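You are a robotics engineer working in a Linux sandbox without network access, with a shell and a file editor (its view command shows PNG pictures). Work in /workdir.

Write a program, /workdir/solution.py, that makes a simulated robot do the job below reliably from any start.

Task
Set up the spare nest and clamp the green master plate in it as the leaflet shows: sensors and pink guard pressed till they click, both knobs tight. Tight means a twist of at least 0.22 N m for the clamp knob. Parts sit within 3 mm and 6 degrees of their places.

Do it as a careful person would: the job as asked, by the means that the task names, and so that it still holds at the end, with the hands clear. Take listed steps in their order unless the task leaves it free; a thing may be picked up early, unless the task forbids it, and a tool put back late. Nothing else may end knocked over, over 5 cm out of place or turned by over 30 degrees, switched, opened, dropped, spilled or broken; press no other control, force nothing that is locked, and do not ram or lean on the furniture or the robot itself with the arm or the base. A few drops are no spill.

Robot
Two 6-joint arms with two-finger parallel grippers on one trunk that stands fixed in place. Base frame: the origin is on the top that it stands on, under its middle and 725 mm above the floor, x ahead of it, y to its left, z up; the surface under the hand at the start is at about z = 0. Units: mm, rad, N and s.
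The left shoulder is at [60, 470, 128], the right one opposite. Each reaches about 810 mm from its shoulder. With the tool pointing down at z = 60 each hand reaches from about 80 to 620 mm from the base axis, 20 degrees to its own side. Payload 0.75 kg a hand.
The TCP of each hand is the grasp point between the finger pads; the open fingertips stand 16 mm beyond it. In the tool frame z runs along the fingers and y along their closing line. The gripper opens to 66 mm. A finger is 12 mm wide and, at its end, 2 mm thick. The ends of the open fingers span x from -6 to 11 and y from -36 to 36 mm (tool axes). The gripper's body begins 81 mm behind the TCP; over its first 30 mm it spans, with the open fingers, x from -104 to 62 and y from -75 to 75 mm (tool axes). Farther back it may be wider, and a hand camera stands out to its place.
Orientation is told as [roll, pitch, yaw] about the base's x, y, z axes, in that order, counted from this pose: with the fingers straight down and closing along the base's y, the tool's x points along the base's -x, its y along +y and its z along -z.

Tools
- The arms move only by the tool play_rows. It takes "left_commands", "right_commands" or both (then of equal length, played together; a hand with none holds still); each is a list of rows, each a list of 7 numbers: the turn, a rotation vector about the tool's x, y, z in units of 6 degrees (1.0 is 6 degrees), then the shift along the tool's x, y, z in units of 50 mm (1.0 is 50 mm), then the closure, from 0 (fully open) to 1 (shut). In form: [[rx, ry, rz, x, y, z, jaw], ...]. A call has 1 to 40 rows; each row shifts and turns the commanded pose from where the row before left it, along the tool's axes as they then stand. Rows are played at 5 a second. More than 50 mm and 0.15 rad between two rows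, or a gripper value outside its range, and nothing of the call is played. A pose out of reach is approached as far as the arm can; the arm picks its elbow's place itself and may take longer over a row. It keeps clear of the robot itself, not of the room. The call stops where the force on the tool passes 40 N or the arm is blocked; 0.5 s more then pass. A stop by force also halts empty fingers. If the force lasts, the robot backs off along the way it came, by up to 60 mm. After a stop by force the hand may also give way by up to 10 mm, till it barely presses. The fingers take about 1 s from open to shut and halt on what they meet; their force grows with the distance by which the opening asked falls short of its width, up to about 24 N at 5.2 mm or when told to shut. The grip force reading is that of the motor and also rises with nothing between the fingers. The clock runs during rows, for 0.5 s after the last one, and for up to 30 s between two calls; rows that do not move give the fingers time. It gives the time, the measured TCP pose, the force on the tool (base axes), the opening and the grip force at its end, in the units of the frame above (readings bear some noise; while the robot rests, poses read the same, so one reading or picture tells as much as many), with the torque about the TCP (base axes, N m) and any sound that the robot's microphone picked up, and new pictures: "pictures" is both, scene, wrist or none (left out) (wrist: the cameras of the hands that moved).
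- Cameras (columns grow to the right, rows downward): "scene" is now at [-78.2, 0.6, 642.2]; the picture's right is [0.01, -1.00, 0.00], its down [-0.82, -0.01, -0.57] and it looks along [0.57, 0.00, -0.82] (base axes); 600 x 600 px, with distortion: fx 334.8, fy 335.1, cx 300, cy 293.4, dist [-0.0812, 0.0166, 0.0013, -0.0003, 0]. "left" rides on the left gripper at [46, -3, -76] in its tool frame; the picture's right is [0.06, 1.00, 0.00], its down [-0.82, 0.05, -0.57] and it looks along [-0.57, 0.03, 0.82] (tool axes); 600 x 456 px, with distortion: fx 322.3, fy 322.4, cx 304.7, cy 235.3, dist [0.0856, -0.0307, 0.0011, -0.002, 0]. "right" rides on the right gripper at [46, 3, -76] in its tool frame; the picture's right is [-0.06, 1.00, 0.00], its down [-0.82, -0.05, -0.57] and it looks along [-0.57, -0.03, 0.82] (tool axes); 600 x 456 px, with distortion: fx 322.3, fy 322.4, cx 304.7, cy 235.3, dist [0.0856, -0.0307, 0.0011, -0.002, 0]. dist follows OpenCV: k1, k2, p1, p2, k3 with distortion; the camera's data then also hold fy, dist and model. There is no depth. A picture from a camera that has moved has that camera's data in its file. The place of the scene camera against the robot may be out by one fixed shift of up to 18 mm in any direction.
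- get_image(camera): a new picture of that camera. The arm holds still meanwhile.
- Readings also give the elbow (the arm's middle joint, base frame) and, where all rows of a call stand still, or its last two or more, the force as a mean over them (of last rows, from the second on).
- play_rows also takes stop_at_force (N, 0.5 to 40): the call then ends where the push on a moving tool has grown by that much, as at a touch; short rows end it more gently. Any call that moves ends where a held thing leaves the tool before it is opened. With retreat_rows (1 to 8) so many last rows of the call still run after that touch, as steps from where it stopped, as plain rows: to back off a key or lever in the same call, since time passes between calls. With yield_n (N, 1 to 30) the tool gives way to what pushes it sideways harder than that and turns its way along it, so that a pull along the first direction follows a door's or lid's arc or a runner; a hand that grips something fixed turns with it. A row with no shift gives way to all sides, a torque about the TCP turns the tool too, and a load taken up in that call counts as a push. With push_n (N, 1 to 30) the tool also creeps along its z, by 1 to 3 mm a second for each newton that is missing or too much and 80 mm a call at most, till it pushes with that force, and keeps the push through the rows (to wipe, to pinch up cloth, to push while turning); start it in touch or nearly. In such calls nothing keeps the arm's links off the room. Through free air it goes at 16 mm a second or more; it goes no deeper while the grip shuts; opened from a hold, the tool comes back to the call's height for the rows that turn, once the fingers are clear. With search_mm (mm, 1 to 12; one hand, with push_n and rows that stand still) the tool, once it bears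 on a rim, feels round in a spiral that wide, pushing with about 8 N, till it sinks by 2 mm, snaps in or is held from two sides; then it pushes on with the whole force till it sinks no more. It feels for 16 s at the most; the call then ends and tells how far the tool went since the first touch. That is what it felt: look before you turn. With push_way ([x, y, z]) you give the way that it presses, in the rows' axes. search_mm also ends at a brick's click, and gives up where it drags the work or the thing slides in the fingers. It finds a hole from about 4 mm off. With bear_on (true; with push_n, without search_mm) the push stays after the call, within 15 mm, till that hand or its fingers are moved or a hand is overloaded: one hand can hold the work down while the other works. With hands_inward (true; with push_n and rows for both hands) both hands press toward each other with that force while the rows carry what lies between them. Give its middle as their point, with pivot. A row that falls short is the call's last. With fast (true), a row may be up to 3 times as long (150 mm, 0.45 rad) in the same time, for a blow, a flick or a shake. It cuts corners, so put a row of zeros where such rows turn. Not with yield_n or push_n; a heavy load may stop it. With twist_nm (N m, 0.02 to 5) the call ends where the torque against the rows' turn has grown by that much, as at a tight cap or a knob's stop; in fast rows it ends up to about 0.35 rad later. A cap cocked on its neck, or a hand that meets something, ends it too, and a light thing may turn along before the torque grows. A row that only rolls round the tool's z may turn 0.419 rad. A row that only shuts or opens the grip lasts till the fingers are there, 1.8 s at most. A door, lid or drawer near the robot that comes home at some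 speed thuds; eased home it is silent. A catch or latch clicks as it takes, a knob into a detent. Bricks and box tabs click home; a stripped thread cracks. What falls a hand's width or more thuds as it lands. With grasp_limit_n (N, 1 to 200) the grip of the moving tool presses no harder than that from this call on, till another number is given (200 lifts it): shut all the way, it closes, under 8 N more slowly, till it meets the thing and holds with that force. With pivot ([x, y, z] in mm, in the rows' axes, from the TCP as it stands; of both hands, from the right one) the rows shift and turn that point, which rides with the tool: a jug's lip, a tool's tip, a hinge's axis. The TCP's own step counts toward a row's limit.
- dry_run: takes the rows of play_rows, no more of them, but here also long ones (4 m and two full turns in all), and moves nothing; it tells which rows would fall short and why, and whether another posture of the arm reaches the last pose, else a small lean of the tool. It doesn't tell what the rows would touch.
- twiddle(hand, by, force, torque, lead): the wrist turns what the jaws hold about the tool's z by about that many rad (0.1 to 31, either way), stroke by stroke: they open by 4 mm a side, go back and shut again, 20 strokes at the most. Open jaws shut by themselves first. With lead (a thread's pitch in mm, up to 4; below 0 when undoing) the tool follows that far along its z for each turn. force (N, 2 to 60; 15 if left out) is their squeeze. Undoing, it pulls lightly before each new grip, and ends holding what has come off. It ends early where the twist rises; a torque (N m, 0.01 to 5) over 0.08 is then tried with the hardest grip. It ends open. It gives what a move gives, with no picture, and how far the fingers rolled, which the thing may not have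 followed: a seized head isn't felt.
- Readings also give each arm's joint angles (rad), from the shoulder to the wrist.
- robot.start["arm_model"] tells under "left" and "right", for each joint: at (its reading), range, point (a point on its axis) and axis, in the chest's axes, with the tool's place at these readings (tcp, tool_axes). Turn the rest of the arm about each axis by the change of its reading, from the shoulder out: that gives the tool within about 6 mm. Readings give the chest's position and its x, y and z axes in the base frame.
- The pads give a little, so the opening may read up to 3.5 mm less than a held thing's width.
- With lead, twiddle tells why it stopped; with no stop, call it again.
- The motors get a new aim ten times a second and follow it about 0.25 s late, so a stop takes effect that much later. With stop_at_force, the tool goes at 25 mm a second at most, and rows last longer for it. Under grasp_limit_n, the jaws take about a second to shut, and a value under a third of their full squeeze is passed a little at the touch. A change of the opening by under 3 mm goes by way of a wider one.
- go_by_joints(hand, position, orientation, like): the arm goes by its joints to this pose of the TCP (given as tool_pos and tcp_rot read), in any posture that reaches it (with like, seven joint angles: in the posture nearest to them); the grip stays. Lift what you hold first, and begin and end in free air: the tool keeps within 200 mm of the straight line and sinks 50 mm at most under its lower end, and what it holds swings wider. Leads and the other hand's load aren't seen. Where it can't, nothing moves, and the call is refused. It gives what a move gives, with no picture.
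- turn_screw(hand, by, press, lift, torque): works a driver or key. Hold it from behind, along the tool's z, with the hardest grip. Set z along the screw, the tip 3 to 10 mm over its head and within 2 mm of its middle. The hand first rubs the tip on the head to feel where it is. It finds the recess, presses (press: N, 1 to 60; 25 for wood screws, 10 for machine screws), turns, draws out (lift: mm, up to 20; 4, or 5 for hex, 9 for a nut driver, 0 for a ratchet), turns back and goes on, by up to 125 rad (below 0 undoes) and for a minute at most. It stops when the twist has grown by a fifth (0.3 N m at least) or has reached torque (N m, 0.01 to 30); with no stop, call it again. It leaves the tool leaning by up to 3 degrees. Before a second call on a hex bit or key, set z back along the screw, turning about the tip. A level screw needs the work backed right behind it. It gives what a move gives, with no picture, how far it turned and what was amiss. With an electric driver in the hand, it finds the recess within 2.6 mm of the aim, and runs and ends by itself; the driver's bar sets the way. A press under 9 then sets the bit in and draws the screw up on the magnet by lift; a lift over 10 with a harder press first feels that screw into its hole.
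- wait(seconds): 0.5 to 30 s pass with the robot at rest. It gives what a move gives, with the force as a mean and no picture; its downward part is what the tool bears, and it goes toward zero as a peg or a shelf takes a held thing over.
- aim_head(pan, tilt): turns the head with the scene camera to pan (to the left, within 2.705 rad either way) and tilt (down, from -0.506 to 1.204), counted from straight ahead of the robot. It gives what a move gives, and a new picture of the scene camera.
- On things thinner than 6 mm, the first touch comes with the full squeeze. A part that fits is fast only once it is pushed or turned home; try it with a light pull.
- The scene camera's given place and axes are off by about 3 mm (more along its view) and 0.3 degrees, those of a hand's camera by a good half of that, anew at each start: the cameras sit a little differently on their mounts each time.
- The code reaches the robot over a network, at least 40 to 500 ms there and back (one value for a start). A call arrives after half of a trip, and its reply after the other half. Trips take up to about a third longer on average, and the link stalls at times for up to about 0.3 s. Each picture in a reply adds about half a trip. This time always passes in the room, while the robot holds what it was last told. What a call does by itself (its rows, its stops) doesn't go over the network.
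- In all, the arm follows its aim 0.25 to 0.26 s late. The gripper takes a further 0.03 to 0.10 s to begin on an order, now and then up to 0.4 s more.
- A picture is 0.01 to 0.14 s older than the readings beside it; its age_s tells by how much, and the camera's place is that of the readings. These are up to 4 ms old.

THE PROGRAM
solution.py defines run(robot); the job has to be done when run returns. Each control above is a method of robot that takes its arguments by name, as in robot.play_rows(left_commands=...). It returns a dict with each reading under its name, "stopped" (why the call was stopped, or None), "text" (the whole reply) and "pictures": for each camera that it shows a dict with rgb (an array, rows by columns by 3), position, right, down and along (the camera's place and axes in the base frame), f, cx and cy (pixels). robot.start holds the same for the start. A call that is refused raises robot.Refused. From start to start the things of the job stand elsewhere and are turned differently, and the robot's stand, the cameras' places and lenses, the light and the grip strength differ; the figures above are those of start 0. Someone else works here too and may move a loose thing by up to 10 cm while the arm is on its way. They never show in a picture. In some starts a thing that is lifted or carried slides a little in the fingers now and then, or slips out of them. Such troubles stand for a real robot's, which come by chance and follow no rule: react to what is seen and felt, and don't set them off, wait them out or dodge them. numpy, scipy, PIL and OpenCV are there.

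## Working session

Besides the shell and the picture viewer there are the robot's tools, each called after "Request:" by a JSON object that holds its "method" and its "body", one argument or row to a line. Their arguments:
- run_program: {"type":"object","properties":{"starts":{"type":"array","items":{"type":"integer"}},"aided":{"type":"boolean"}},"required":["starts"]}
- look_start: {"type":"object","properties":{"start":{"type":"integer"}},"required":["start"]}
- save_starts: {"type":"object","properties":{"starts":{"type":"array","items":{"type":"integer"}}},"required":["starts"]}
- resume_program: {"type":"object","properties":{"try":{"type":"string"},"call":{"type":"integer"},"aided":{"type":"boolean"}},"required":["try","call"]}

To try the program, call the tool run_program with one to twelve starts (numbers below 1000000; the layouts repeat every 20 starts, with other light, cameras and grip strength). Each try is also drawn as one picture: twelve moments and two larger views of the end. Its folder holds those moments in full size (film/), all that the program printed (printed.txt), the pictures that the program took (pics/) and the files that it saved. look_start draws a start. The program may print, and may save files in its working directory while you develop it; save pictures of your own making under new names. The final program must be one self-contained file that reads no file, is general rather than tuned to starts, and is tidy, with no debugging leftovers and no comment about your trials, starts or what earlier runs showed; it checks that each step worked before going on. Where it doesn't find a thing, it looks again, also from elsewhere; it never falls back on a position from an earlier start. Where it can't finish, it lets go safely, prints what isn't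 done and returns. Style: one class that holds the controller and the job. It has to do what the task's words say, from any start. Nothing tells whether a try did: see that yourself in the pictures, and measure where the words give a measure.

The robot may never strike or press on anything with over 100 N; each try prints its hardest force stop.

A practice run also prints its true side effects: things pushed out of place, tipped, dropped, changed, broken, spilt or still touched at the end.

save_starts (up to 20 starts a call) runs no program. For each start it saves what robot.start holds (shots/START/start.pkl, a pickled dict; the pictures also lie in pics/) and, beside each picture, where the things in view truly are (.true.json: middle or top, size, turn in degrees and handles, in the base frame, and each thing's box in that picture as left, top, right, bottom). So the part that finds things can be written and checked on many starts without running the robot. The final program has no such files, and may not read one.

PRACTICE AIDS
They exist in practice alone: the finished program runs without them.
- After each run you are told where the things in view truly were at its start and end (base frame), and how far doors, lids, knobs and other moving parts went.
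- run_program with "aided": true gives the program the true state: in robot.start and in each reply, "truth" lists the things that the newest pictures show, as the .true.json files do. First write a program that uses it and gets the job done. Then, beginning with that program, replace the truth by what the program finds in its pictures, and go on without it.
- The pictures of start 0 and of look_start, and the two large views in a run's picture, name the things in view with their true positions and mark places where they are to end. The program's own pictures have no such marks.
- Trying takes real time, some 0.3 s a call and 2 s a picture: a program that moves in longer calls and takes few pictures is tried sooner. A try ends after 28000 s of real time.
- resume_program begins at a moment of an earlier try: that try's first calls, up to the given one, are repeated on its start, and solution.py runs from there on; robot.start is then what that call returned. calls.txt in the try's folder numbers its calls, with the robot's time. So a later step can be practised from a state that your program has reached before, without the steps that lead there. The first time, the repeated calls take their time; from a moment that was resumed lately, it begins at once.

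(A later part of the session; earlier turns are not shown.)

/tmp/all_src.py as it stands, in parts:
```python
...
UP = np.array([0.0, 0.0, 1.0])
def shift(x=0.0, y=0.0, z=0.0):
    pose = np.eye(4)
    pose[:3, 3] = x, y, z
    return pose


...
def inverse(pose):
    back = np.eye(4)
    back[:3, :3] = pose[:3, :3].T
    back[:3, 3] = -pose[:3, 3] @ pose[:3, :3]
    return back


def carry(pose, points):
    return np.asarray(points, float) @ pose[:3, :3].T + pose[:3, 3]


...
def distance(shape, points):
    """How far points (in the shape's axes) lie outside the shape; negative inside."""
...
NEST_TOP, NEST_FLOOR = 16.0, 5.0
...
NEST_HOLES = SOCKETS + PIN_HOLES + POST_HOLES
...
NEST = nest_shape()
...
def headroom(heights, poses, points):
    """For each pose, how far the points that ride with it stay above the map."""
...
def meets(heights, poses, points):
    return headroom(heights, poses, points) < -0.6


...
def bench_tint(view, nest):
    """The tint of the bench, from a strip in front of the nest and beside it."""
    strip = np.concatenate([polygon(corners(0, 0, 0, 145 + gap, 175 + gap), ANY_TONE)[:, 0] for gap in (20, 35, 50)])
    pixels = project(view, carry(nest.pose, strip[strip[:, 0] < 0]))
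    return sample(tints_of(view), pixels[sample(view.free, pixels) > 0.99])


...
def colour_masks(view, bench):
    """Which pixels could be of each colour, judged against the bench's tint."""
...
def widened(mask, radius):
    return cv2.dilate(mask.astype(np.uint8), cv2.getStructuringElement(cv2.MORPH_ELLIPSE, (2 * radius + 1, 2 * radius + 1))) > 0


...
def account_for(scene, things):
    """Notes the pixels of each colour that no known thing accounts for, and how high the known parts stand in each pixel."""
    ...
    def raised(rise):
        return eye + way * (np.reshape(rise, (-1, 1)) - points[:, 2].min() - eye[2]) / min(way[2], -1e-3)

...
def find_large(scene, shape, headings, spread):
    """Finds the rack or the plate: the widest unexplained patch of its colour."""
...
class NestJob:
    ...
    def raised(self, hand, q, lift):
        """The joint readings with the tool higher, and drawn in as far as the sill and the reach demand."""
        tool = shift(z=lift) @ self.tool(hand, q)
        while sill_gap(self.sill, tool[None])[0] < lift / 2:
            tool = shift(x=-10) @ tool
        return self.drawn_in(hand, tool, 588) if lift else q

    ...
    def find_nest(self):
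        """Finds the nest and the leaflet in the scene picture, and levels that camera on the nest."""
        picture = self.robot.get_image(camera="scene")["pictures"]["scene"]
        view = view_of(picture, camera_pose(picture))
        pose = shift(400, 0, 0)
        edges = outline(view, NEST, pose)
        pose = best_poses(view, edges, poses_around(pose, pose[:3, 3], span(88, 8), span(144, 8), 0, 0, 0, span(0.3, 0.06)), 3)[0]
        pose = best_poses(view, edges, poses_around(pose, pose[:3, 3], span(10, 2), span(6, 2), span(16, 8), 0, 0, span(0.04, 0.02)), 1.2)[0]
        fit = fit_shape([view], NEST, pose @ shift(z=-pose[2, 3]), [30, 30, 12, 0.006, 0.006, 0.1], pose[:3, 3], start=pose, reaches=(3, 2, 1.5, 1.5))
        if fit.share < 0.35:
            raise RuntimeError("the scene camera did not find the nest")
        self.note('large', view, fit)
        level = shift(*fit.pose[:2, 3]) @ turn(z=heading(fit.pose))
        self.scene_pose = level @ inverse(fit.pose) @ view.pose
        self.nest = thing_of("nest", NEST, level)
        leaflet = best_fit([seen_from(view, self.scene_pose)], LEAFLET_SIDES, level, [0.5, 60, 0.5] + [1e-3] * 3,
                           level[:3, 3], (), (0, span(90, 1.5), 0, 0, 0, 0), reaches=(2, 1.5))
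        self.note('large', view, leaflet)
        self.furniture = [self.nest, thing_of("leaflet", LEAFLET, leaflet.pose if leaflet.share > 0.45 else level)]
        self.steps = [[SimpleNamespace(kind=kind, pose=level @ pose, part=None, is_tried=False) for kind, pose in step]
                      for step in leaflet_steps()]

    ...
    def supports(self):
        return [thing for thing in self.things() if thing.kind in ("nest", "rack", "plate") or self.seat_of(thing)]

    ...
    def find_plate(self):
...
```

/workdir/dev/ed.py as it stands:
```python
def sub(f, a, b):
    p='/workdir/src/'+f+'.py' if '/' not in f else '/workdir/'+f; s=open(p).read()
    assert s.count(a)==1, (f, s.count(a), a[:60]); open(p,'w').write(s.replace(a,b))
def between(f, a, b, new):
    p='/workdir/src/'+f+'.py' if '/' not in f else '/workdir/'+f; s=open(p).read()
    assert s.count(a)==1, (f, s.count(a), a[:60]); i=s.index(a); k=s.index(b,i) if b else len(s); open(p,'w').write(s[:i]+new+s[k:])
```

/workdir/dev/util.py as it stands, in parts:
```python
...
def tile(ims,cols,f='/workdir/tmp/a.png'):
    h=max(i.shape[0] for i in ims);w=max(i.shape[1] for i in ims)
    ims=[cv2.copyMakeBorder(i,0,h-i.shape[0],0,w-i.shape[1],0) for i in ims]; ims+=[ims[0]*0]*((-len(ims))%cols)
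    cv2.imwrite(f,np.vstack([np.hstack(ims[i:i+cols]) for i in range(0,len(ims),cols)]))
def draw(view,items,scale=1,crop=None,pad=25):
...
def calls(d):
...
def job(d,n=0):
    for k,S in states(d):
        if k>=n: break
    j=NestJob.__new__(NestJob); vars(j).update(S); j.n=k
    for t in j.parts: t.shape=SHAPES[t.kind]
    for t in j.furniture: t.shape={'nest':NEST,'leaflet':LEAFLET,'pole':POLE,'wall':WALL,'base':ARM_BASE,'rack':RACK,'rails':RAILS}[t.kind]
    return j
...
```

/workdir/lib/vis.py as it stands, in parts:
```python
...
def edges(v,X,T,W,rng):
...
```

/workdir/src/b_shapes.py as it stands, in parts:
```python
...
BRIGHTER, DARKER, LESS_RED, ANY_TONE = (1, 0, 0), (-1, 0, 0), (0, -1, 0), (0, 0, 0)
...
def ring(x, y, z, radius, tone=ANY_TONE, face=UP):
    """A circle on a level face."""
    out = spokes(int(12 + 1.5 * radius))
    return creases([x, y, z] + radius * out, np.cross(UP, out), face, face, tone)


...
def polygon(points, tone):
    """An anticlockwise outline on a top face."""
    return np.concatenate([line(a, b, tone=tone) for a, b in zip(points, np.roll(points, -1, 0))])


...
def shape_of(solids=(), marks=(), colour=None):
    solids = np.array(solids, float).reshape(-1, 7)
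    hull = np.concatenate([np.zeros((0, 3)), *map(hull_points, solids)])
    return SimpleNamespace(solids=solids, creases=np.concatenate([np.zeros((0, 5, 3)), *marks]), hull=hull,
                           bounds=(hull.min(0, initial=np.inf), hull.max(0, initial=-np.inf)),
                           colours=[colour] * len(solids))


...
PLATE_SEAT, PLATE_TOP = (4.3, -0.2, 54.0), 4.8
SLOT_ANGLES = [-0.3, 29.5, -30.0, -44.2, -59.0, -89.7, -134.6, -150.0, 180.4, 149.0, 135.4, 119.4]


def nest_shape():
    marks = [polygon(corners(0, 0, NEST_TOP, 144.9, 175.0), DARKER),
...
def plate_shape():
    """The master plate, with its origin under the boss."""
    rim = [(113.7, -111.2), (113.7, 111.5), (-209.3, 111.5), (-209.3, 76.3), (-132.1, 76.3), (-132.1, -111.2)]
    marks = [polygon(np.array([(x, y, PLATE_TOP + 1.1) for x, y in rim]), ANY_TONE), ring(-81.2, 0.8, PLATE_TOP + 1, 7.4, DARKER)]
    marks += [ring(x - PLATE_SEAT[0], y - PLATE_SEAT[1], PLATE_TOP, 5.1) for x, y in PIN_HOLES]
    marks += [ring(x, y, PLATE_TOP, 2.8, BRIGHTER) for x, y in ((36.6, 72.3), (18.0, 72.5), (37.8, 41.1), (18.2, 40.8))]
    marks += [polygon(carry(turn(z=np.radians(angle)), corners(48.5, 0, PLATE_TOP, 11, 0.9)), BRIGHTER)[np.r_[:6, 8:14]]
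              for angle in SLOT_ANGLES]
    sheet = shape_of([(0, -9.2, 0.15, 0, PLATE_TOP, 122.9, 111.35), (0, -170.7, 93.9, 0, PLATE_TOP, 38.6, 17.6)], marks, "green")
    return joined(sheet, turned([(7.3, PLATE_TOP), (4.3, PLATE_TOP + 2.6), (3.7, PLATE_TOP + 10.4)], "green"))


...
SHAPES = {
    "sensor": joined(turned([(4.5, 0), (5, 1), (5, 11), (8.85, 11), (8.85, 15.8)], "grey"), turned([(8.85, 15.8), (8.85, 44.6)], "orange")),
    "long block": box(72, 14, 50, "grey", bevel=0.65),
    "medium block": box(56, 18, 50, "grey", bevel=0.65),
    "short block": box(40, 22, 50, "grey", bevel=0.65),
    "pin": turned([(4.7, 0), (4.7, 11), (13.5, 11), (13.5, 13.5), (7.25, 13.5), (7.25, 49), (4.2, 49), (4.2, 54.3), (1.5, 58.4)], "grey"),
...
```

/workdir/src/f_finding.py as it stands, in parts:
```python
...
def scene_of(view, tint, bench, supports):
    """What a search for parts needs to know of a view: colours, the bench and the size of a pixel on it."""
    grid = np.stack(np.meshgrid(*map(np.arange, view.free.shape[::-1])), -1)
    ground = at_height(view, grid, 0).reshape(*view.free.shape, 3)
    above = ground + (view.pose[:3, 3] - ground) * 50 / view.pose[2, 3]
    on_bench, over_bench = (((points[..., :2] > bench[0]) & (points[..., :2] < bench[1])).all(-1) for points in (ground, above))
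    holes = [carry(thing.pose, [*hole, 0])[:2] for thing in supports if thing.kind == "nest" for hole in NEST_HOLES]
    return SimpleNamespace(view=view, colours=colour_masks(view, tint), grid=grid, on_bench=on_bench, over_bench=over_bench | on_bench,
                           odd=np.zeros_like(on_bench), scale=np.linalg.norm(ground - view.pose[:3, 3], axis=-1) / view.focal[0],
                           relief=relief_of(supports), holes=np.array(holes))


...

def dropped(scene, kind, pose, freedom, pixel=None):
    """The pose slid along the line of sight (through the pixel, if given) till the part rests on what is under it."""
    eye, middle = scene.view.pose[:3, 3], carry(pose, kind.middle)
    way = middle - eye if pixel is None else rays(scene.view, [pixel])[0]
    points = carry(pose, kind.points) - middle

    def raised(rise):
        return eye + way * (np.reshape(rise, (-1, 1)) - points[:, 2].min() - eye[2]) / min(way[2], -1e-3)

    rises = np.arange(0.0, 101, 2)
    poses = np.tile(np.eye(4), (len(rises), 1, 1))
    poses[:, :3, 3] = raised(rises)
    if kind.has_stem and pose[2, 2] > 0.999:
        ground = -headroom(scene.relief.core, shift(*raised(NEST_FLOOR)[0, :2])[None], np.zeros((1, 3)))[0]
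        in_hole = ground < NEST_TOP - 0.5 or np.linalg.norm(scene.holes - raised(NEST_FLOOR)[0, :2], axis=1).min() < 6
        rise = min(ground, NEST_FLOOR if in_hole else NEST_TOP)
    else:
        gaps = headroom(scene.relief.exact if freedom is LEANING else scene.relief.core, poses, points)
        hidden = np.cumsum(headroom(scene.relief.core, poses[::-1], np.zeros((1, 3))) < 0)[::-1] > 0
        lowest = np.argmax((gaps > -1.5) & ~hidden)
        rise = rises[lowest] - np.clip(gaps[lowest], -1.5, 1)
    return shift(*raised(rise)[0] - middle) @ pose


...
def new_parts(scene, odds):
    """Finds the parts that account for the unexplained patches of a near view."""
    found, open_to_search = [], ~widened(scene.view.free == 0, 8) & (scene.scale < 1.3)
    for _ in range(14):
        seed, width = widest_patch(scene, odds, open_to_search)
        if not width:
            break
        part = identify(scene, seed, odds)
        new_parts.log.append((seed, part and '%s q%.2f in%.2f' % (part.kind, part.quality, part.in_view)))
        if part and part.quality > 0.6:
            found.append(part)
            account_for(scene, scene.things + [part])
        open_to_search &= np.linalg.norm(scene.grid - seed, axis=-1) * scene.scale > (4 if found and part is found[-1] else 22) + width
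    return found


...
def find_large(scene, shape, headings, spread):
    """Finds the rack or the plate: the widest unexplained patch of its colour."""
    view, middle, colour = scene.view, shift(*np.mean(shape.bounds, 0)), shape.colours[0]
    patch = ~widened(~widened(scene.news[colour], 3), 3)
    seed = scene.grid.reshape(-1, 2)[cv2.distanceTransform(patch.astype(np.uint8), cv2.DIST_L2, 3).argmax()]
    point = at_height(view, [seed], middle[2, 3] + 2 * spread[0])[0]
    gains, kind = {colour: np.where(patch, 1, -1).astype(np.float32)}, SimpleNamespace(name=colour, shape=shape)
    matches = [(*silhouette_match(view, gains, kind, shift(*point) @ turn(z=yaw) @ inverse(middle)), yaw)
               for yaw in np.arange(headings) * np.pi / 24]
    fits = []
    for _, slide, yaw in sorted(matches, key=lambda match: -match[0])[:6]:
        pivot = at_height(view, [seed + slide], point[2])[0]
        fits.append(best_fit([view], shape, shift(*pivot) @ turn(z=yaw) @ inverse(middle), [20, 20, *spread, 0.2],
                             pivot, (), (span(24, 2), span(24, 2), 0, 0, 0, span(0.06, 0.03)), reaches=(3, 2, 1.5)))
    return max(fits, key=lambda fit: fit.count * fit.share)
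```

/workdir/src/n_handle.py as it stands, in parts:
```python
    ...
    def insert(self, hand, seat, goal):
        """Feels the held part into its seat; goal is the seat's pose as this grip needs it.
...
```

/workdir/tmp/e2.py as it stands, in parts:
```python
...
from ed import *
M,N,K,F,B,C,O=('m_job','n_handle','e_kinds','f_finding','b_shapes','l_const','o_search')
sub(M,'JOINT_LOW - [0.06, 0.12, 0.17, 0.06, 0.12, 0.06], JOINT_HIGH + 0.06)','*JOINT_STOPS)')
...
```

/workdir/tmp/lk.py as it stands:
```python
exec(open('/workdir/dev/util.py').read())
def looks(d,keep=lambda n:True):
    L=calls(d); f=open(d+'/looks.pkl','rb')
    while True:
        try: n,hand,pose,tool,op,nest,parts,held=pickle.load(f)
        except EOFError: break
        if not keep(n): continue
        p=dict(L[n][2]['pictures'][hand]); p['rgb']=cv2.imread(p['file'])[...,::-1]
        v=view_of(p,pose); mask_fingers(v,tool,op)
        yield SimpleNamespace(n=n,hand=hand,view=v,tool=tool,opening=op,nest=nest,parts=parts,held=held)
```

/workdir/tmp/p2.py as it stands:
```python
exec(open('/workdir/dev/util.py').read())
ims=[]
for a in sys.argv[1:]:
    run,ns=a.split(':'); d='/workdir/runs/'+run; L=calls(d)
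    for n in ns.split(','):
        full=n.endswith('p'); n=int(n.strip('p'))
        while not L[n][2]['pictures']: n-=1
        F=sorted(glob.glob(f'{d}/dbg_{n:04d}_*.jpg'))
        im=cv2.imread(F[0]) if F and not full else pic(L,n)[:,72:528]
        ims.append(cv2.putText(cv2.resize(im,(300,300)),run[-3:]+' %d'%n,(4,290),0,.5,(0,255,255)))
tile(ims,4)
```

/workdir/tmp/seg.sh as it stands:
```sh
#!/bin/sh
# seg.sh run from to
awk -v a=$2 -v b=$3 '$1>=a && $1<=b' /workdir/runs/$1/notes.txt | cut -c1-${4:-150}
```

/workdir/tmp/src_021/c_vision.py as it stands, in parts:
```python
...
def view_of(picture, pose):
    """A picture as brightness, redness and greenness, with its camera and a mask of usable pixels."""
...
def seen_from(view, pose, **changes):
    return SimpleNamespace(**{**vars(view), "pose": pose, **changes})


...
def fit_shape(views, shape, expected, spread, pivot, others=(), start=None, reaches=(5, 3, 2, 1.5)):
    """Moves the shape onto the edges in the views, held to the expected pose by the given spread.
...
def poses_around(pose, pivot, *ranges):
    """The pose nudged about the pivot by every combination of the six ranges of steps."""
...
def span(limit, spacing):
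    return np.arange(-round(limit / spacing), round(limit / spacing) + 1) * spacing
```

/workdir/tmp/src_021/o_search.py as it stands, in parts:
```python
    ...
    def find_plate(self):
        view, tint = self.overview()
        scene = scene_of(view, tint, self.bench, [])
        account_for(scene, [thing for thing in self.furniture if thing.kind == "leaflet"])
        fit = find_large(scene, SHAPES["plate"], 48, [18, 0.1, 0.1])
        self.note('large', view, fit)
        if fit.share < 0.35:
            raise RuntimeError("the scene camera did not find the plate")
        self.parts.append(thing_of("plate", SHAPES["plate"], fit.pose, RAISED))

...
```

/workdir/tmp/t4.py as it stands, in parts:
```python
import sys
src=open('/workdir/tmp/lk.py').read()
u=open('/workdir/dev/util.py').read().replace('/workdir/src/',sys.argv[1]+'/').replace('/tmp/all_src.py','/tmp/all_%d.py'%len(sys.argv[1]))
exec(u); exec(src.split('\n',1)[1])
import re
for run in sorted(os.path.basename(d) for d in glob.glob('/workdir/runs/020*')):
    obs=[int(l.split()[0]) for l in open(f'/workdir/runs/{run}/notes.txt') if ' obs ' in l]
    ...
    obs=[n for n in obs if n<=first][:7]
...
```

View /workdir/tmp/a.png

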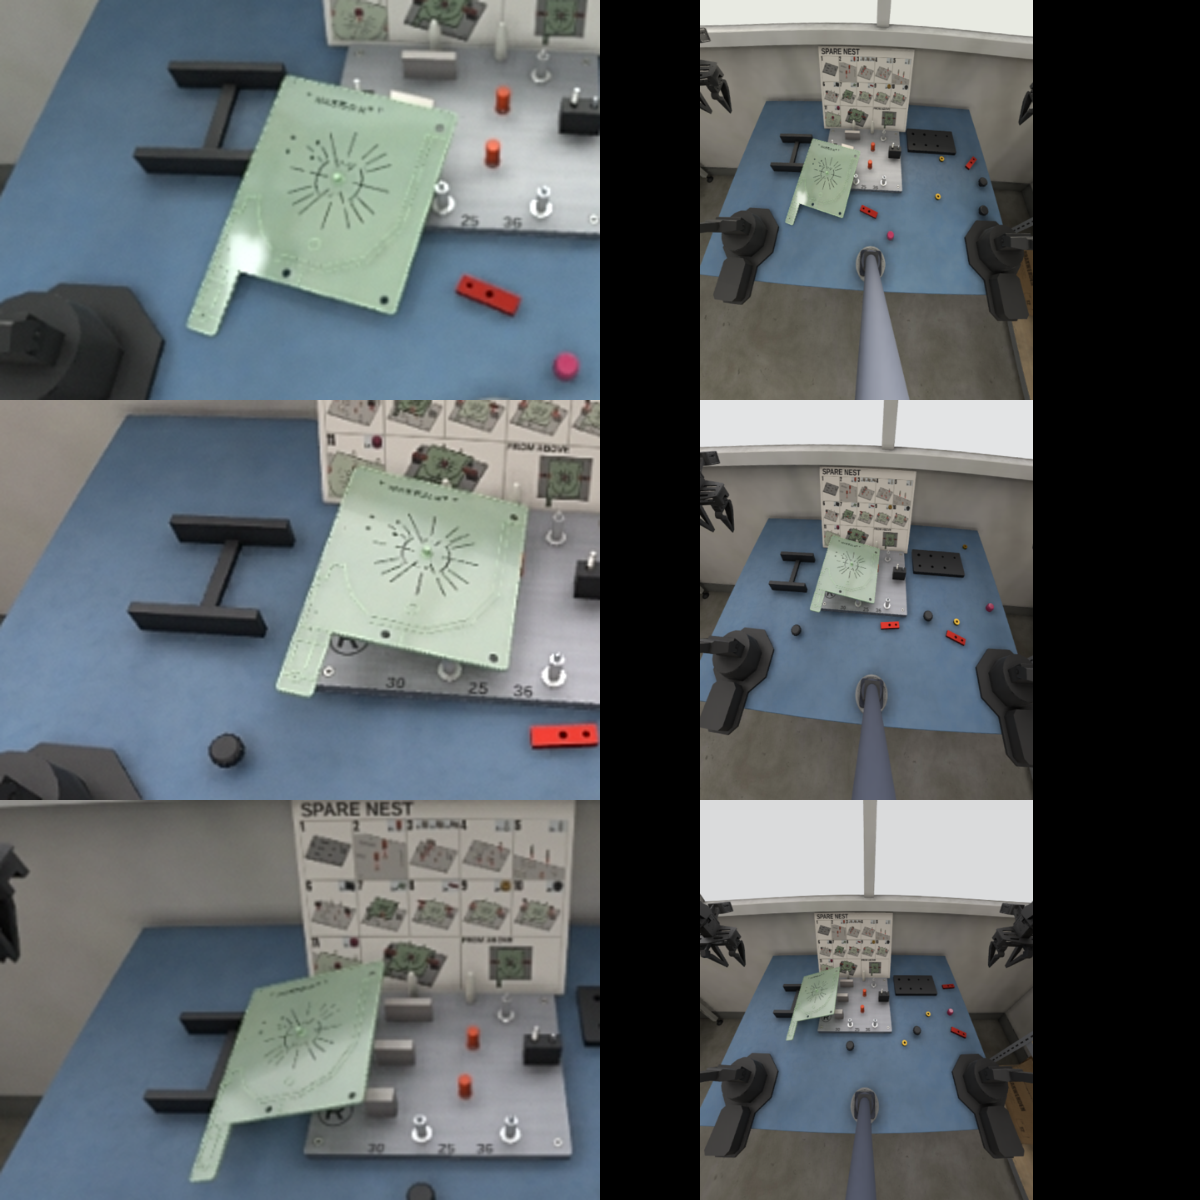

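```bash
cd /workdir; sed -n 60,179p src/c_vision.py
```

```text
    along = unit(project(view, points + 0.2 * tangents) - pixels)
    return pixels, np.stack([-along[..., 1], along[..., 0]], -1)


# ---------------------------------------------------------------------------- fitting shapes to edges


def outline(view, shape, pose, others=()):
    """The creases of the shape that the view should show, past itself and the other things."""
    eye = carry(inverse(pose), view.pose[:3, 3])
    edges = np.concatenate([shape.creases, *limbs(shape, eye)])
    ways = unit(eye - edges[:, 0])
    shown = np.maximum((edges[:, 2] * ways).sum(1), (edges[:, 3] * ways).sum(1)) > 0.05
    shown &= sample(view.free, project(view, carry(pose, edges[:, 0]))) > 0.99
    edges, ways = edges[shown], ways[shown]
    sight = edges[:, None, 0] + ways[:, None] * np.geomspace(1, 90, 22)[:, None]
    shown = np.ones(len(edges), bool)
    if len(shape.solids):
        shown = distance(shape, sight).min(1) > np.clip(distance(shape, edges[:, 0]), -0.7, 0) - 0.2
    for other in others:
        shown &= distance(other.shape, carry(inverse(other.pose) @ pose, sight[:, 4:])).min(1) > 1.0
    return edges[shown]


def tone_step(change, tones):
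    """The size of a change of tone, counted along the expected one where that is known."""
    return np.where(tones.any(-1), (change * tones).sum(-1), np.linalg.norm(change, axis=-1))


def best_poses(view, edges, poses, blur, count=1):
    """Of many candidate poses, those whose outline lies best on the picture's edges."""
    tones = cv2.GaussianBlur(view.tones, (0, 0), blur)
    edges = edges[::len(edges) // 130 + 1].astype(np.float32)
    scores = []
    for batch in np.array_split(poses.astype(np.float32), len(poses) // 300 + 1):
        points, tangents = (edges[:, i] @ batch[:, :3, :3].transpose(0, 2, 1) for i in (0, 1))
        pixels, normals = pixels_and_normals(view, points + batch[:, None, :3, 3], tangents)
        outer, inner = sample(tones, pixels + blur * normals), sample(tones, pixels - blur * normals)
        steps = tone_step(outer - inner, edges[:, 4]) / (np.maximum(outer[..., 0], inner[..., 0]) + 20)
        scores.append((np.tanh(steps / 0.12) * sample(view.free, pixels)).sum(1))
    return poses[np.argsort(-np.concatenate(scores))[:count]]


def match_edges(view, edges, pose, reach):
    """For each crease, the nearest strong edge across it: its pixel, normal and whether there is one."""
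    pixels, normals = pixels_and_normals(view, carry(pose, edges[:, 0]), edges[:, 1] @ pose[:3, :3].T)
    offsets = np.arange(-reach - 1, reach + 1.01, 0.5)
    across = pixels[:, None] + normals[:, None] * offsets[:, None]
    aside = 0.7 * normals[:, None, ::-1] * [1, -1]
    profile = (sample(view.tones, across + aside) + sample(view.tones, across - aside)) / 2
    steps = tone_step(profile[:, 2:] - profile[:, :-2], edges[:, None, 4]) / (profile[..., :1].mean(1) + 20)
    peaks = (steps[:, 1:-1] >= steps[:, :-2]) & (steps[:, 1:-1] > steps[:, 2:])
    merit = peaks * np.sqrt(np.maximum(steps[:, 1:-1], 0)) * np.exp(-0.5 * (offsets[2:-2] / reach) ** 2)
    best, rows = merit.argmax(1), np.arange(len(edges))
    before, peak, after = (steps[rows, best + i] for i in range(3))
    offset = offsets[best + 2] + 0.25 * np.clip((before - after) / np.minimum(before - 2 * peak + after, -1e-6), -1, 1)
    found = peaks[rows, best] & (peak > 0.025) & (sample(view.free, across[:, [0, -1]]).min(1) > 0.99)
    return pixels + normals * offset[:, None], normals, found


def fit_shape(views, shape, expected, spread, pivot, others=(), start=None, reaches=(5, 3, 2, 1.5)):
    """Moves the shape onto the edges in the views, held to the expected pose by the given spread.

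    Gives the pose, the share and number of creases that lie on an edge, and the covariance of
    the step about the pivot (a point in outer axes).
    """
    spread = np.asarray(spread, float)
    origin = shift(*pivot)
    local = inverse(origin) @ expected
    step = np.zeros(6) if start is None else difference(start @ inverse(local), origin)
    pose = nudged(origin, step) @ local
    probes = np.diag([0.1] * 3 + [0.001] * 3)
    for reach in reaches:
        matches = []
        for view in views:
            edges = outline(view, shape, pose, others)
            matches.append((view, edges[:, 0], *match_edges(view, edges, pose, reach)))
        found = np.concatenate([match[4] for match in matches])

        def misses(trial):
            trial_pose = nudged(origin, trial) @ local
            return np.concatenate([((project(view, carry(trial_pose, points)) - pixels) * normals).sum(1)
                                   for view, points, pixels, normals, _ in matches])

        miss = misses(step)
        slopes = np.array([(misses(step + probe) - miss) / probe.max() for probe in probes]).T
        for width in reach * np.array([0.7, 0.5, 0.35, 0.3]):
            weighted = slopes.T * found / (1 + (miss / width) ** 2) ** 2
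            information = weighted @ slopes + np.diag(spread ** -2)
            change = -np.linalg.solve(information, weighted @ miss + step / spread ** 2)
            step, miss = step + change, miss + slopes @ change
        pose = nudged(origin, step) @ local
    on_edge = int((found & (np.abs(miss) < 0.8)).sum())
    return SimpleNamespace(pose=pose, share=on_edge / max(len(found), 1), count=on_edge, step=step,
                           covariance=np.linalg.inv(information))


def best_fit(views, shape, expected, spread, pivot, others, ranges, reaches=(4, 3, 2, 1.5), count=3):
    """Fits from the expected pose and from the best of a grid of steps; a far fit must be clearly better."""
    edges = outline(views[0], shape, expected, others)
    if len(edges) < 10:
        return SimpleNamespace(pose=expected, share=0.0, count=0, step=np.zeros(6))
    starts = best_poses(views[0], edges, poses_around(expected, pivot, *ranges), 1.5, count)
    fits = [fit_shape(views, shape, expected, spread, pivot, others, start, reaches) for start in (expected, *starts)]
    return max(fits, key=lambda fit: fit.count * fit.share * (1.15 if fit is fits[0] else 1))


def poses_around(pose, pivot, *ranges):
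    """The pose nudged about the pivot by every combination of the six ranges of steps."""
    steps = np.stack(np.meshgrid(*ranges), -1).reshape(-1, 6)
    moves = np.tile(np.eye(4), (len(steps), 1, 1))
    moves[:, :3, :3] = Rotation.from_rotvec(steps[:, 3:]).as_matrix()
    moves[:, :3, 3] = pivot + steps[:, :3]
    return moves @ shift(*-pivot) @ pose


def span(limit, spacing):
    return np.arange(-round(limit / spacing), round(limit / spacing) + 1) * spacing
```

```bash
cd /workdir; export OMP_NUM_THREADS=1; sed -n 1,58p src/c_vision.py | grep -n -A12 "def view_of"; sed -n 1,60p src/b_shapes.py | grep -E "^def |^[A-Z]"; python - <<'E'
import sys; sys.path.insert(0,'/workdir/dev')
from ed import *
B,F,O='b_shapes','f_finding','o_search'
sub(B,'''    rim = [(113.7, -111.2), (113.7, 111.5), (-209.3, 111.5), (-209.3, 76.3), (-132.1, 76.3), (-132.1, -111.2)]
    marks = [polygon(np.array([(x, y, PLATE_TOP + 1.1) for x, y in rim]), ANY_TONE), ring(''','''    marks = [PLATE_RIM.creases, ring(''')
sub(B,'''135.4, 119.4]
''','''135.4, 119.4]
PLATE_CORNERS = [(113.7, -111.2), (113.7, 111.5), (-209.3, 111.5), (-209.3, 76.3), (-132.1, 76.3), (-132.1, -111.2)]
PLATE_RIM = shape_of(marks=[polygon(np.array([(x, y, PLATE_TOP + 1.1) for x, y in PLATE_CORNERS]), ANY_TONE)])
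''')
sub(F,'''    return max(fits, key=lambda fit: fit.count * fit.share)
''','''    return max(fits, key=lambda fit: fit.count * fit.share)


def find_fallen_plate(scene):
    """Finds the plate at any height and tilt: first on the outline of its colour, then on its own edges."""
    view, shape = scene.view, SHAPES["plate"]
    patch = widened(~widened(~widened(scene.news["green"], 2), 4), 2)
    stencil = seen_from(view, view.pose, tones=cv2.GaussianBlur(np.dstack([100 * patch.astype(np.float32)] * 3), (0, 0), 1))
    fits = [find_large(scene, shape, 48, [25, 0.1, 0.1])]
    level = fits[0].pose
    for start in poses_around(level, level[:3, 3], 0, 0, 0, span(0.3, 0.3), span(0.3, 0.3), span(0.2, 0.2)):
        pose = fit_shape([stencil], PLATE_RIM, start, [30, 30, 30, 0.2, 0.2, 0.3], start[:3, 3], reaches=(24, 16, 10, 6, 3)).pose
        fits.append(fit_shape([view], shape, pose, [10, 10, 15, 0.1, 0.1, 0.1], pose[:3, 3], reaches=(3, 2, 1.5)))
    return max(fits, key=lambda fit: fit.count * fit.share)


''')
sub(O,'find_large(scene, SHAPES["plate"], 48, [18, 0.1, 0.1])','find_fallen_plate(scene)')
sub(O,'''        account_for(scene, [thing for thing in self.furniture if thing.kind == "leaflet"])
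''','''        scene.on_bench = scene.over_bench
        account_for(scene, [])
''')
E
cat > tmp/t7.py <<'E'
exec(open('/workdir/tmp/lk.py').read())
ims=[]
for run,n0 in (('021_start125',402),('021_start130',446),('021_start134',369),('021_start121',20),('021_start126',20),('021_start132',533),('021_start135',640),('021_start127',460)):
    L=calls('/workdir/runs/'+run); j=job(run,n0)
    for n in [n for n,(a,k,o) in enumerate(L) if n>n0 and isinstance(o,dict) and 'scene' in o['pictures']][:1]:
        p=dict(L[n][2]['pictures']['scene']); p['rgb']=cv2.imread(p['file'])[...,::-1]; v=view_of(p,j.scene_pose)
        tint=np.median(bench_tint(v,j.nest),0); j.overview=lambda:(v,tint); F=[]; j.note=lambda w,v,f:F.append(f); t=time.time(); 
        try: j.find_plate()
        except RuntimeError as e: print(e)
        f=F[0]; print(run,n,'%.2f'%f.share,f.pose[:3,3],carry(f.pose,[-47.8,0,7.5]),f.pose[:3,2],'%.1fs'%(time.time()-t))
        ims.append(draw(v,[(SHAPES['plate'],f.pose)],1.5,(f.pose[:3,3],100)))
        m=colour_masks(v,tint)['green']; ims.append(draw(seen_from(v,v.pose,rgb=np.dstack([m*255]*3)),[],1.5,(f.pose[:3,3],100)))
tile(ims,4)
E
timeout 550 python tmp/t7.py
```

```text
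12:def view_of(picture, pose):
13-    """A picture as brightness, redness and greenness, with its camera and a mask of usable pixels."""
14-    rgb = np.asarray(picture["rgb"], np.float32)
15-    free = np.zeros(rgb.shape[:2], np.float32)
16-    free[2:-2, 2:-2] = 1
17-    return SimpleNamespace(rgb=rgb, tones=rgb @ TONE_AXES, free=free, pose=pose, lens=np.array(picture["dist"], float),
18-                           focal=np.array([picture["f"], picture["fy"]]), centre=np.array([picture["cx"], picture["cy"]]))
19-
20-
21-def seen_from(view, pose, **changes):
22-    return SimpleNamespace(**{**vars(view), "pose": pose, **changes})
23-
24-
BRIGHTER, DARKER, LESS_RED, ANY_TONE = (1, 0, 0), (-1, 0, 0), (0, -1, 0), (0, 0, 0)
def creases(points, tangents, one_face, other_face, tone=ANY_TONE):
def spokes(count):
def ring(x, y, z, radius, tone=ANY_TONE, face=UP):
def line(start, end, one_face=UP, other_face=UP, tone=ANY_TONE, spacing=3.5):
def corners(x, y, z, a, b):
def polygon(points, tone):
def hull_points(solid):
def shape_of(solids=(), marks=(), colour=None):
def joined(*shapes):
021_start125 406 0.91 [295.88 182.86  46.82] [249.04 194.29  42.72] [-0.23  0.05  0.97] 1.3s
021_start130 450 0.94 [416.82 106.01  71.66] [369.01 107.32  79.  ] [-0.01 -0.2   0.98] 1.2s
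021_start134 373 0.86 [397.83 247.68  70.06] [349.96 249.03  76.95] [-0.01  0.26  0.97] 1.2s
021_start121 30 0.88 [402.83 383.4   41.21] [354.99 383.41  48.45] [-0.01 -0.    1.  ] 1.3s
021_start126 30 0.87 [415.08 388.05  39.2 ] [367.23 388.26  46.41] [-0.01 -0.01  1.  ] 1.2s
021_start132 541 0.86 [412.8   58.89  53.78] [364.97  58.87  61.06] [-0. -0.  1.] 1.2s
021_start135 647 0.89 [406.41  41.48  53.46] [358.58  41.43  60.75] [-0. -0.  1.] 1.2s
021_start127 468 0.92 [407.02  38.35  54.29] [359.21  38.26  61.72] [-0. -0.  1.] 1.2s
```

```bash
cd /workdir; export OMP_NUM_THREADS=1; python - <<'E'
import sys; sys.path.insert(0,'/workdir/dev')
from ed import *
sub('o_search','''        scene.on_bench = scene.over_bench
''','')
sub('o_search','''        if fit.share < 0.35:
            raise RuntimeError("the scene camera did not find the plate")''','''        if fit.share < 0.45:
            raise RuntimeError("the scene camera did not find the plate")''')
E
cat >> tmp/t7.py <<'E'
E
sed -i 's/^        ims.append(draw(v,\[(SHAPES/        if n0 in (402,446,369):\n            p=j.next_move(j.steps[5]); print("   plan",p.part.kind,p.hand,p.cost,p.first_cost)\n&/' tmp/t7.py; timeout 100 python tmp/t7.py
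(timeout 500 python tmp/t4.py /workdir/tmp/src_021 > tmp/o_old.txt 2>&1 &) ; time timeout 500 python tmp/t4.py /workdir/src > tmp/o_new.txt 2>&1; sleep 5; diff tmp/o_old.txt tmp/o_new.txt; wc -l tmp/o_*.txt
```

```text
021_start125 406 0.91 [295.88 182.86  46.82] [249.04 194.29  42.72] [-0.23  0.05  0.97] 1.3s
   plan plate left 1.2924966591022733 0.8224488016486591
021_start130 450 0.94 [416.82 106.01  71.66] [369.01 107.32  79.  ] [-0.01 -0.2   0.98] 1.3s
   plan plate left 0.7130475628494205 0.24232157673932717
021_start134 373 0.86 [397.83 247.68  70.06] [349.96 249.03  76.95] [-0.01  0.26  0.97] 1.3s
   plan plate left 0.843055448297497 0.34465374441448265
021_start121 30 0.88 [402.83 383.4   41.21] [354.99 383.41  48.45] [-0.01 -0.    1.  ] 1.3s
021_start126 30 0.87 [415.08 388.05  39.2 ] [367.23 388.26  46.41] [-0.01 -0.01  1.  ] 1.3s
021_start132 541 0.86 [412.8   58.89  53.78] [364.97  58.87  61.06] [-0. -0.  1.] 1.3s
021_start135 647 0.89 [406.41  41.48  53.46] [358.58  41.43  60.75] [-0. -0.  1.] 1.2s
021_start127 468 0.92 [407.02  38.35  54.29] [359.21  38.26  61.72] [-0. -0.  1.] 1.3s
14c14
< 020_start100 post [ 538. -302.   41.] 0.9 t0
---
> 020_start100 post [ 537. -294.   51.] 0.7 t0
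32,33c32,33
< 020_start101 post [ 535. -294.   41.] 0.9 t0
< 020_start101 post [ 535. -352.   41.] 0.9 t0
---
> 020_start101 post [ 523. -294.   51.] 0.9 t0
> 020_start101 post [ 533. -347.   51.] 0.8 t0
51,52c51,52
< 020_start102 post [ 534. -316.   41.] 0.7 t0
< 020_start102 post [ 535. -377.   41.] 0.7 t0
---
> 020_start102 post [ 527. -323.   51.] 0.9 t0
> 020_start102 post [ 539. -384.   51.] 0.6 t0
70d69
< 020_start103 post [ 525. -303.   40.] 0.9 t0
87c86
< 020_start104 pin [ 523. -244.   34.] 0.9 t0
---
> 020_start104 pin [ 512. -250.   45.] 0.9 t0
89,90c88
< 020_start104 post [ 523. -417.   41.] 0.9 t0
< 020_start104 post [ 524. -359.   41.] 0.9 t0
---
> 020_start104 post [ 513. -359.   51.] 0.9 t0
109c107
< 020_start105 post [ 540. -307.   40.] 0.9 t0
---
> 020_start105 post [ 530. -308.   51.] 0.9 t0
126,127c124,125
< 020_start109 post [ 532. -296.   41.] 0.9 t0
< 020_start109 post [ 532. -354.   41.] 0.9 t0
---
> 020_start109 post [ 530. -301.   51.] 0.7 t0
> 020_start109 post [ 530. -359.   51.] 0.8 t0
146,147d143
< 020_start110 post [ 539. -316.   40.] 0.9 t0
< 020_start110 post [ 539. -374.   41.] 0.9 t0
164,165d159
< 020_start111 post [ 521. -315.   40.] 0.9 t0
< 020_start111 post [ 521. -372.   40.] 0.9 t0
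181,182c175,176
< 020_start113 post [ 526. -317.   40.] 0.9 t0
< 020_start113 post [ 526. -374.   41.] 0.9 t0
---
> 020_start113 post [ 514. -318.   51.] 0.9 t0
> 020_start113 post [ 519. -378.   51.] 0.9 t0
200,201c194,195
< 020_start117 post [ 551. -311.   40.] 0.9 t0
< 020_start117 post [ 551. -370.   41.] 0.9 t0
---
> 020_start117 post [ 539. -312.   51.] 0.9 t0
> 020_start117 post [ 551. -370.   51.] 0.9 t0
218c212
< 020_start119 pin [ 469. -243.   34.] 0.9 t0
---
> 020_start119 pin [ 459. -248.   45.] 0.9 t0
220,221c214,215
< 020_start119 post [ 525. -303.   41.] 0.9 t0
< 020_start119 post [ 525. -361.   41.] 0.9 t0
---
> 020_start119 post [ 524. -359.   51.] 0.8 t0
> 020_start119 post [ 524. -303.   51.] 0.9 t0
  218 tmp/o_new.txt
  224 tmp/o_old.txt
  442 total
real	1m12.937s
user	1m11.429s
sys	0m1.054s
```

```bash
cd /workdir; export OMP_NUM_THREADS=1; python - <<'E'
import sys; sys.path.insert(0,'/workdir/dev')
from ed import *
F='f_finding'
between(F,'        ground = -headroom(scene.relief.core, shift(*raised','    else:\n        gaps','''        rise = stem_height(scene, raised(NEST_FLOOR)[0] * [1, 1, 0] + NEST_FLOOR * UP)
''')
sub(F,'def dropped(','''def stem_height(scene, foot):
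    """The height at which an upright stem stands here: on the bench, in a hole or on top of the nest."""
    on_nest = carry(inverse(scene.supports[0].pose), foot)
    if distance(NEST, on_nest) < 0 and np.linalg.norm(NEST_HOLES - on_nest[:2], axis=1).min() > 6:
        return NEST_TOP
    return NEST_FLOOR * meets(scene.relief.core, shift(*foot)[None], np.zeros((1, 3)))[0]


def dropped(''')
sub(F,'''    holes = [carry(thing.pose, [*hole, 0])[:2] for thing in supports if thing.kind == "nest" for hole in NEST_HOLES]
''','')
sub(F,'holes=np.array(holes))','supports=supports)')
sub(F,'''colours, the bench and the size of a pixel on it."""''','''colours, the bench, the size of a pixel, and supports (the nest first)."""''')
E
(for i in 0 1 2 3 4 5 6 7 8 9; do timeout 200 python dev/dry.py $i 2>&1 | grep -v tilted; done > tmp/dry1.txt &) ; timeout 500 python tmp/t4.py /workdir/src > tmp/o_new.txt 2>&1; diff tmp/o_old.txt tmp/o_new.txt;  for i in 10 11 12 13 14 15 16 17 18 19; do timeout 200 python dev/dry.py $i 2>&1 | grep -v tilted; done > tmp/dry2.txt; cat tmp/dry1.txt tmp/dry2.txt | cut -c1-200
```

```text
The nest is set up and the plate is clamped.
0 calls 363 rows 3313 cpu 19 moves 25
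The nest is set up and the plate is clamped.
1 calls 393 rows 3536 cpu 24 moves 28
The nest is set up and the plate is clamped.
2 calls 352 rows 3199 cpu 20 moves 24
The nest is set up and the plate is clamped.
3 calls 385 rows 3355 cpu 22 moves 27
The nest is set up and the plate is clamped.
4 calls 342 rows 3048 cpu 20 moves 24
The nest is set up and the plate is clamped.
5 calls 348 rows 3160 cpu 19 moves 24
The nest is set up and the plate is clamped.
6 calls 371 rows 3386 cpu 22 moves 26
The nest is set up and the plate is clamped.
7 calls 362 rows 3260 cpu 21 moves 25
The nest is set up and the plate is clamped.
8 calls 382 rows 3484 cpu 22 moves 27
The nest is set up and the plate is clamped.
9 calls 374 rows 3401 cpu 21 moves 26
The nest is set up and the plate is clamped.
10 calls 371 rows 3404 cpu 22 moves 26
The nest is set up and the plate is clamped.
11 calls 412 rows 3717 cpu 24 moves 29
The nest is set up and the plate is clamped.
12 calls 375 rows 3353 cpu 23 moves 26
The nest is set up and the plate is clamped.
13 calls 400 rows 3647 cpu 23 moves 28
The nest is set up and the plate is clamped.
14 calls 358 rows 3205 cpu 20 moves 25
The nest is set up and the plate is clamped.
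15 calls 385 rows 3608 cpu 23 moves 27
The nest is set up and the plate is clamped.
16 calls 363 rows 3312 cpu 22 moves 25
The nest is set up and the plate is clamped.
17 calls 380 rows 3398 cpu 22 moves 27
The nest is set up and the plate is clamped.
18 calls 375 rows 3448 cpu 21 moves 26
The nest is set up and the plate is clamped.
19 calls 383 rows 3457 cpu 22 moves 27
```

```bash
cd /workdir; grep -h "first" /tmp/dry*/notes.txt | awk '$3>4' | head; sh tmp/seg.sh 021_start127 575 715 150 | grep -v -E "seeds [0-9]+$|nest nest|above" | head -70
```

```text
43   first 6.8 SKEW 0.6 
30   first 6.5 SKEW -0.6 
280   first 6.2 SKEW -0.6 
122   first 4.1  
205   first 6.1 SKEW 0.6 
32   first 7.6 SKEW 0.6 
578     obs [ 486. -180.  239.] seeds 1 NEW finger[ 487. -100.   53.] q0.79 t96 GONE finger[473. -96.  62.] q0.60 t78
580 PLAN finger right cost 10.6 lean 6 10 w 10 [ 487. -100.   53.] [ 144. -128.   36.] rest False t 1157 cpu 109
582     measure finger share 0.79 n 46 step [-1.79  3.67 -0.87] [-23.77  -6.79   1.26]
582 SETBACK the finger no longer lies as it did [480.64 -99.23 115.89]
587 PLAN finger right cost 13.3 lean 15 35 w 10 [477. -97.  49.] [ 136. -132.   36.] rest False t 1172 cpu 111
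589     measure finger share 0.87 n 104 step [-0.35  0.15  0.23] [-0.2  -0.24  0.05]
595     pre [ 0.5  -0.19  1.34] [-0.26  0.02 -0.35]
598     held finger share 0.00 n 0 step [0. 0. 0.] [0. 0. 0.]
598     held finger share 0.00 n 0 step [0. 0. 0.] [0. 0. 0.]
600     held finger share 0.00 n 0 step [0. 0. 0.] [0. 0. 0.]
600     held finger share 0.00 n 0 step [0. 0. 0.] [0. 0. 0.]
604 PLAN finger left cost 6.0 lean 55 35 w 22 [ 144. -128.   36.] [414. 171.  69.] seat True t 1200 cpu 112
607     measure finger share 0.76 n 34 step [-1.34 -1.69  0.78] [-0.04 -0.04 -2.12]
612     pre [-0.01 -1.37 -0.67] [-0.89 -0.17  0.36]
615     held finger share 0.49 n 33 step [-0.3   0.18 -0.82] [-0.05 -0.72  0.07]
617     held finger share 0.48 n 33 step [-0.06  0.01 -0.31] [-0.02  0.58  0.02]
620      stirred [-0.62  1.98 25.88] [0.58 0.12 0.34]
622     held finger share 0.48 n 33 step [-0.1  -0.02  0.05] [-0.02  0.34  0.02]
627      stirred [-0.26 -1.17 19.7 ] [ 0.63  0.5  -0.06]
628      pushed [-0.29 -1.36 10.5 ] [ 1.42  0.95 -0.58]
629      pushed [-0.5  -2.12  6.86] [ 1.5   1.27 -0.48]
630      pushed [-0.49 -2.1   6.72] [ 1.48  1.57 -0.56]
633     sits finger share 0.45 n 31 step [0.17 1.57 3.21] [ 0.74  0.   -1.14]
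635     sits finger share 0.56 n 57 step [ 0.96 -1.45  2.61] [ 1.47  1.49 -2.23]
637     sits finger share 0.60 n 56 step [ 1.43 -1.05  3.92] [ 2.26  1.29 -2.98]
637 SETBACK the finger does not sit in its seat [391.85 178.87 151.59]
639     obs [367. 235. 241.] seeds 3 NEW finger[416. 170.  59.] q0.80 t0 GONE finger[414. 171.  69.] q0.59 t180
641     obs [413. 248. 241.] seeds 5 NEW finger[413. 169.  59.] q0.83 t0 GONE finger[415. 169.  59.] q0.84 t0
641 PLAN finger left cost 0.5 lean 0 0 w 22 [413. 169.  69.] [414. 171.  69.] seat True t 1277 cpu 118
643     measure finger share 0.40 n 35 step [-0.63  2.14  0.05] [-0.01  0.   -0.13]
646     pre [0.21 0.29 0.75] [0.11 0.46 0.13]
649     held finger share 0.38 n 31 step [ 0.13  0.09 -0.74] [ 0.01 -0.27  0.06]
649     held finger share 0.36 n 29 step [ 0.33  0.15 -0.92] [0.02 0.25 0.09]
651     held finger share 0.38 n 31 step [ 0.12  0.02 -0.52] [ 0.   -0.55  0.04]
651     held finger share 0.35 n 29 step [ 0.12  0.02 -0.55] [ 0.   -0.53  0.04]
656      stirred [-1.63  0.11 19.14] [ 0.31  0.68 -0.21]
657      pushed [ 2.81 -2.1  17.52] [ 0.17 -0.24 -0.22]
658      pushed [ 2.59 -1.71 17.29] [ 0.3   0.17 -0.32]
660     held finger share 0.27 n 22 step [-0.01 -0.12  0.28] [-0.01 -1.09  0.03]
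660     held finger share 0.31 n 25 step [-0.02  0.05  0.49] [ 0.   -1.91  0.09]
663      stirred [-1.15  0.04 19.44] [ 0.28  0.61 -0.18]
664      pushed [ 2.36 -1.35 17.16] [ 0.42 -0.09 -0.07]
665      pushed [ 2.75 -1.51 16.82] [ 0.44  0.21 -0.29]
667     held finger share 0.30 n 24 step [ 0.19 -0.13 -0.09] [-0.01 -1.06 -0.02]
667     held finger share 0.34 n 27 step [ 0.05 -0.1  -0.32] [-0.01 -0.17  0.03]
667 SETBACK the finger did not go into its seat [418.03 166.55 136.63]
670     held finger share 0.34 n 28 step [ 0.07 -0.08 -0.1 ] [-0.01 -1.08 -0.03]
670     held finger share 0.30 n 24 step [ 0.1  -0.09 -0.27] [-0.01 -1.06 -0.06]
677 PLAN finger left cost 1.5 lean 0 0 w 22 [128. -88.  10.] [414. 171.  69.] seat True t 1367 cpu 121
680     measure finger share 0.70 n 68 step [ 0.09 -1.56  0.11] [0.02 0.   0.01]
680     obs [121. -46. 139.] seeds 1 NEW collar[ 234. -355.   -0.] q0.79 t0 GONE collar[ 232. -349.   -0.] q0.87 t0
683     pre [0.67 1.19 0.32] [ 0.75 -0.22 -0.27]
686     held finger share 0.54 n 44 step [-0.33  0.12 -0.23] [ 0.01  1.34 -0.1 ]
688     held finger share 0.68 n 56 step [ 0.17  0.06 -0.98] [ 0.   -1.09 -0.04]
693      stirred [-0.69  0.88 18.93] [ 0.12  0.08 -0.19]
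694      pushed [-0.66  1.22  2.79] [ 1.02  1.11 -0.2 ]
695      pushed [ 0.58 -0.18  0.93] [ 0.8   1.08 -0.34]
698     sits finger share 0.79 n 58 step [0.44 0.27 0.48] [1.68 0.17 0.26]
701     obs [ 158. -374.  183.] seeds 1 NEW collar[ 232. -349.    0.] q0.94 t0 GONE collar[ 234. -355.   -0.] q0.46 t0
701 PLAN collar right cost 3.2 lean 0 0 w 22 [ 232. -349.    9.] [130. -90.   9.] rest False t 1419 cpu 125
703     measure collar share 1.00 n 70 step [ 0.25  0.25 -0.13] [ 0.01 -0.01  0.18]
706     pre [-0.47 -0.72  0.64] [-0.23  0.82  0.15]
709     held collar share 0.94 n 46 step [-0.42 -0.19  0.13] [-0.    0.13 -0.  ]
711     held collar share 0.96 n 48 step [-0.02 -0.07  0.11] [-0.   -0.24 -0.  ]
715 PLAN collar right cost 0.6 lean 0 0 w 22 [ 153. -258.   -0.] [414. -93.  69.] seat True t 1442 cpu 126
```

```bash
cd /workdir; export OMP_NUM_THREADS=1; python tmp/p2.py 021_start127:615,633p,637p,643,649,651,660,688; ls runs/021_start127/dbg_0637*
```

```text
runs/021_start127/dbg_0637_nest.jpg
runs/021_start127/dbg_0637_sits.jpg
```

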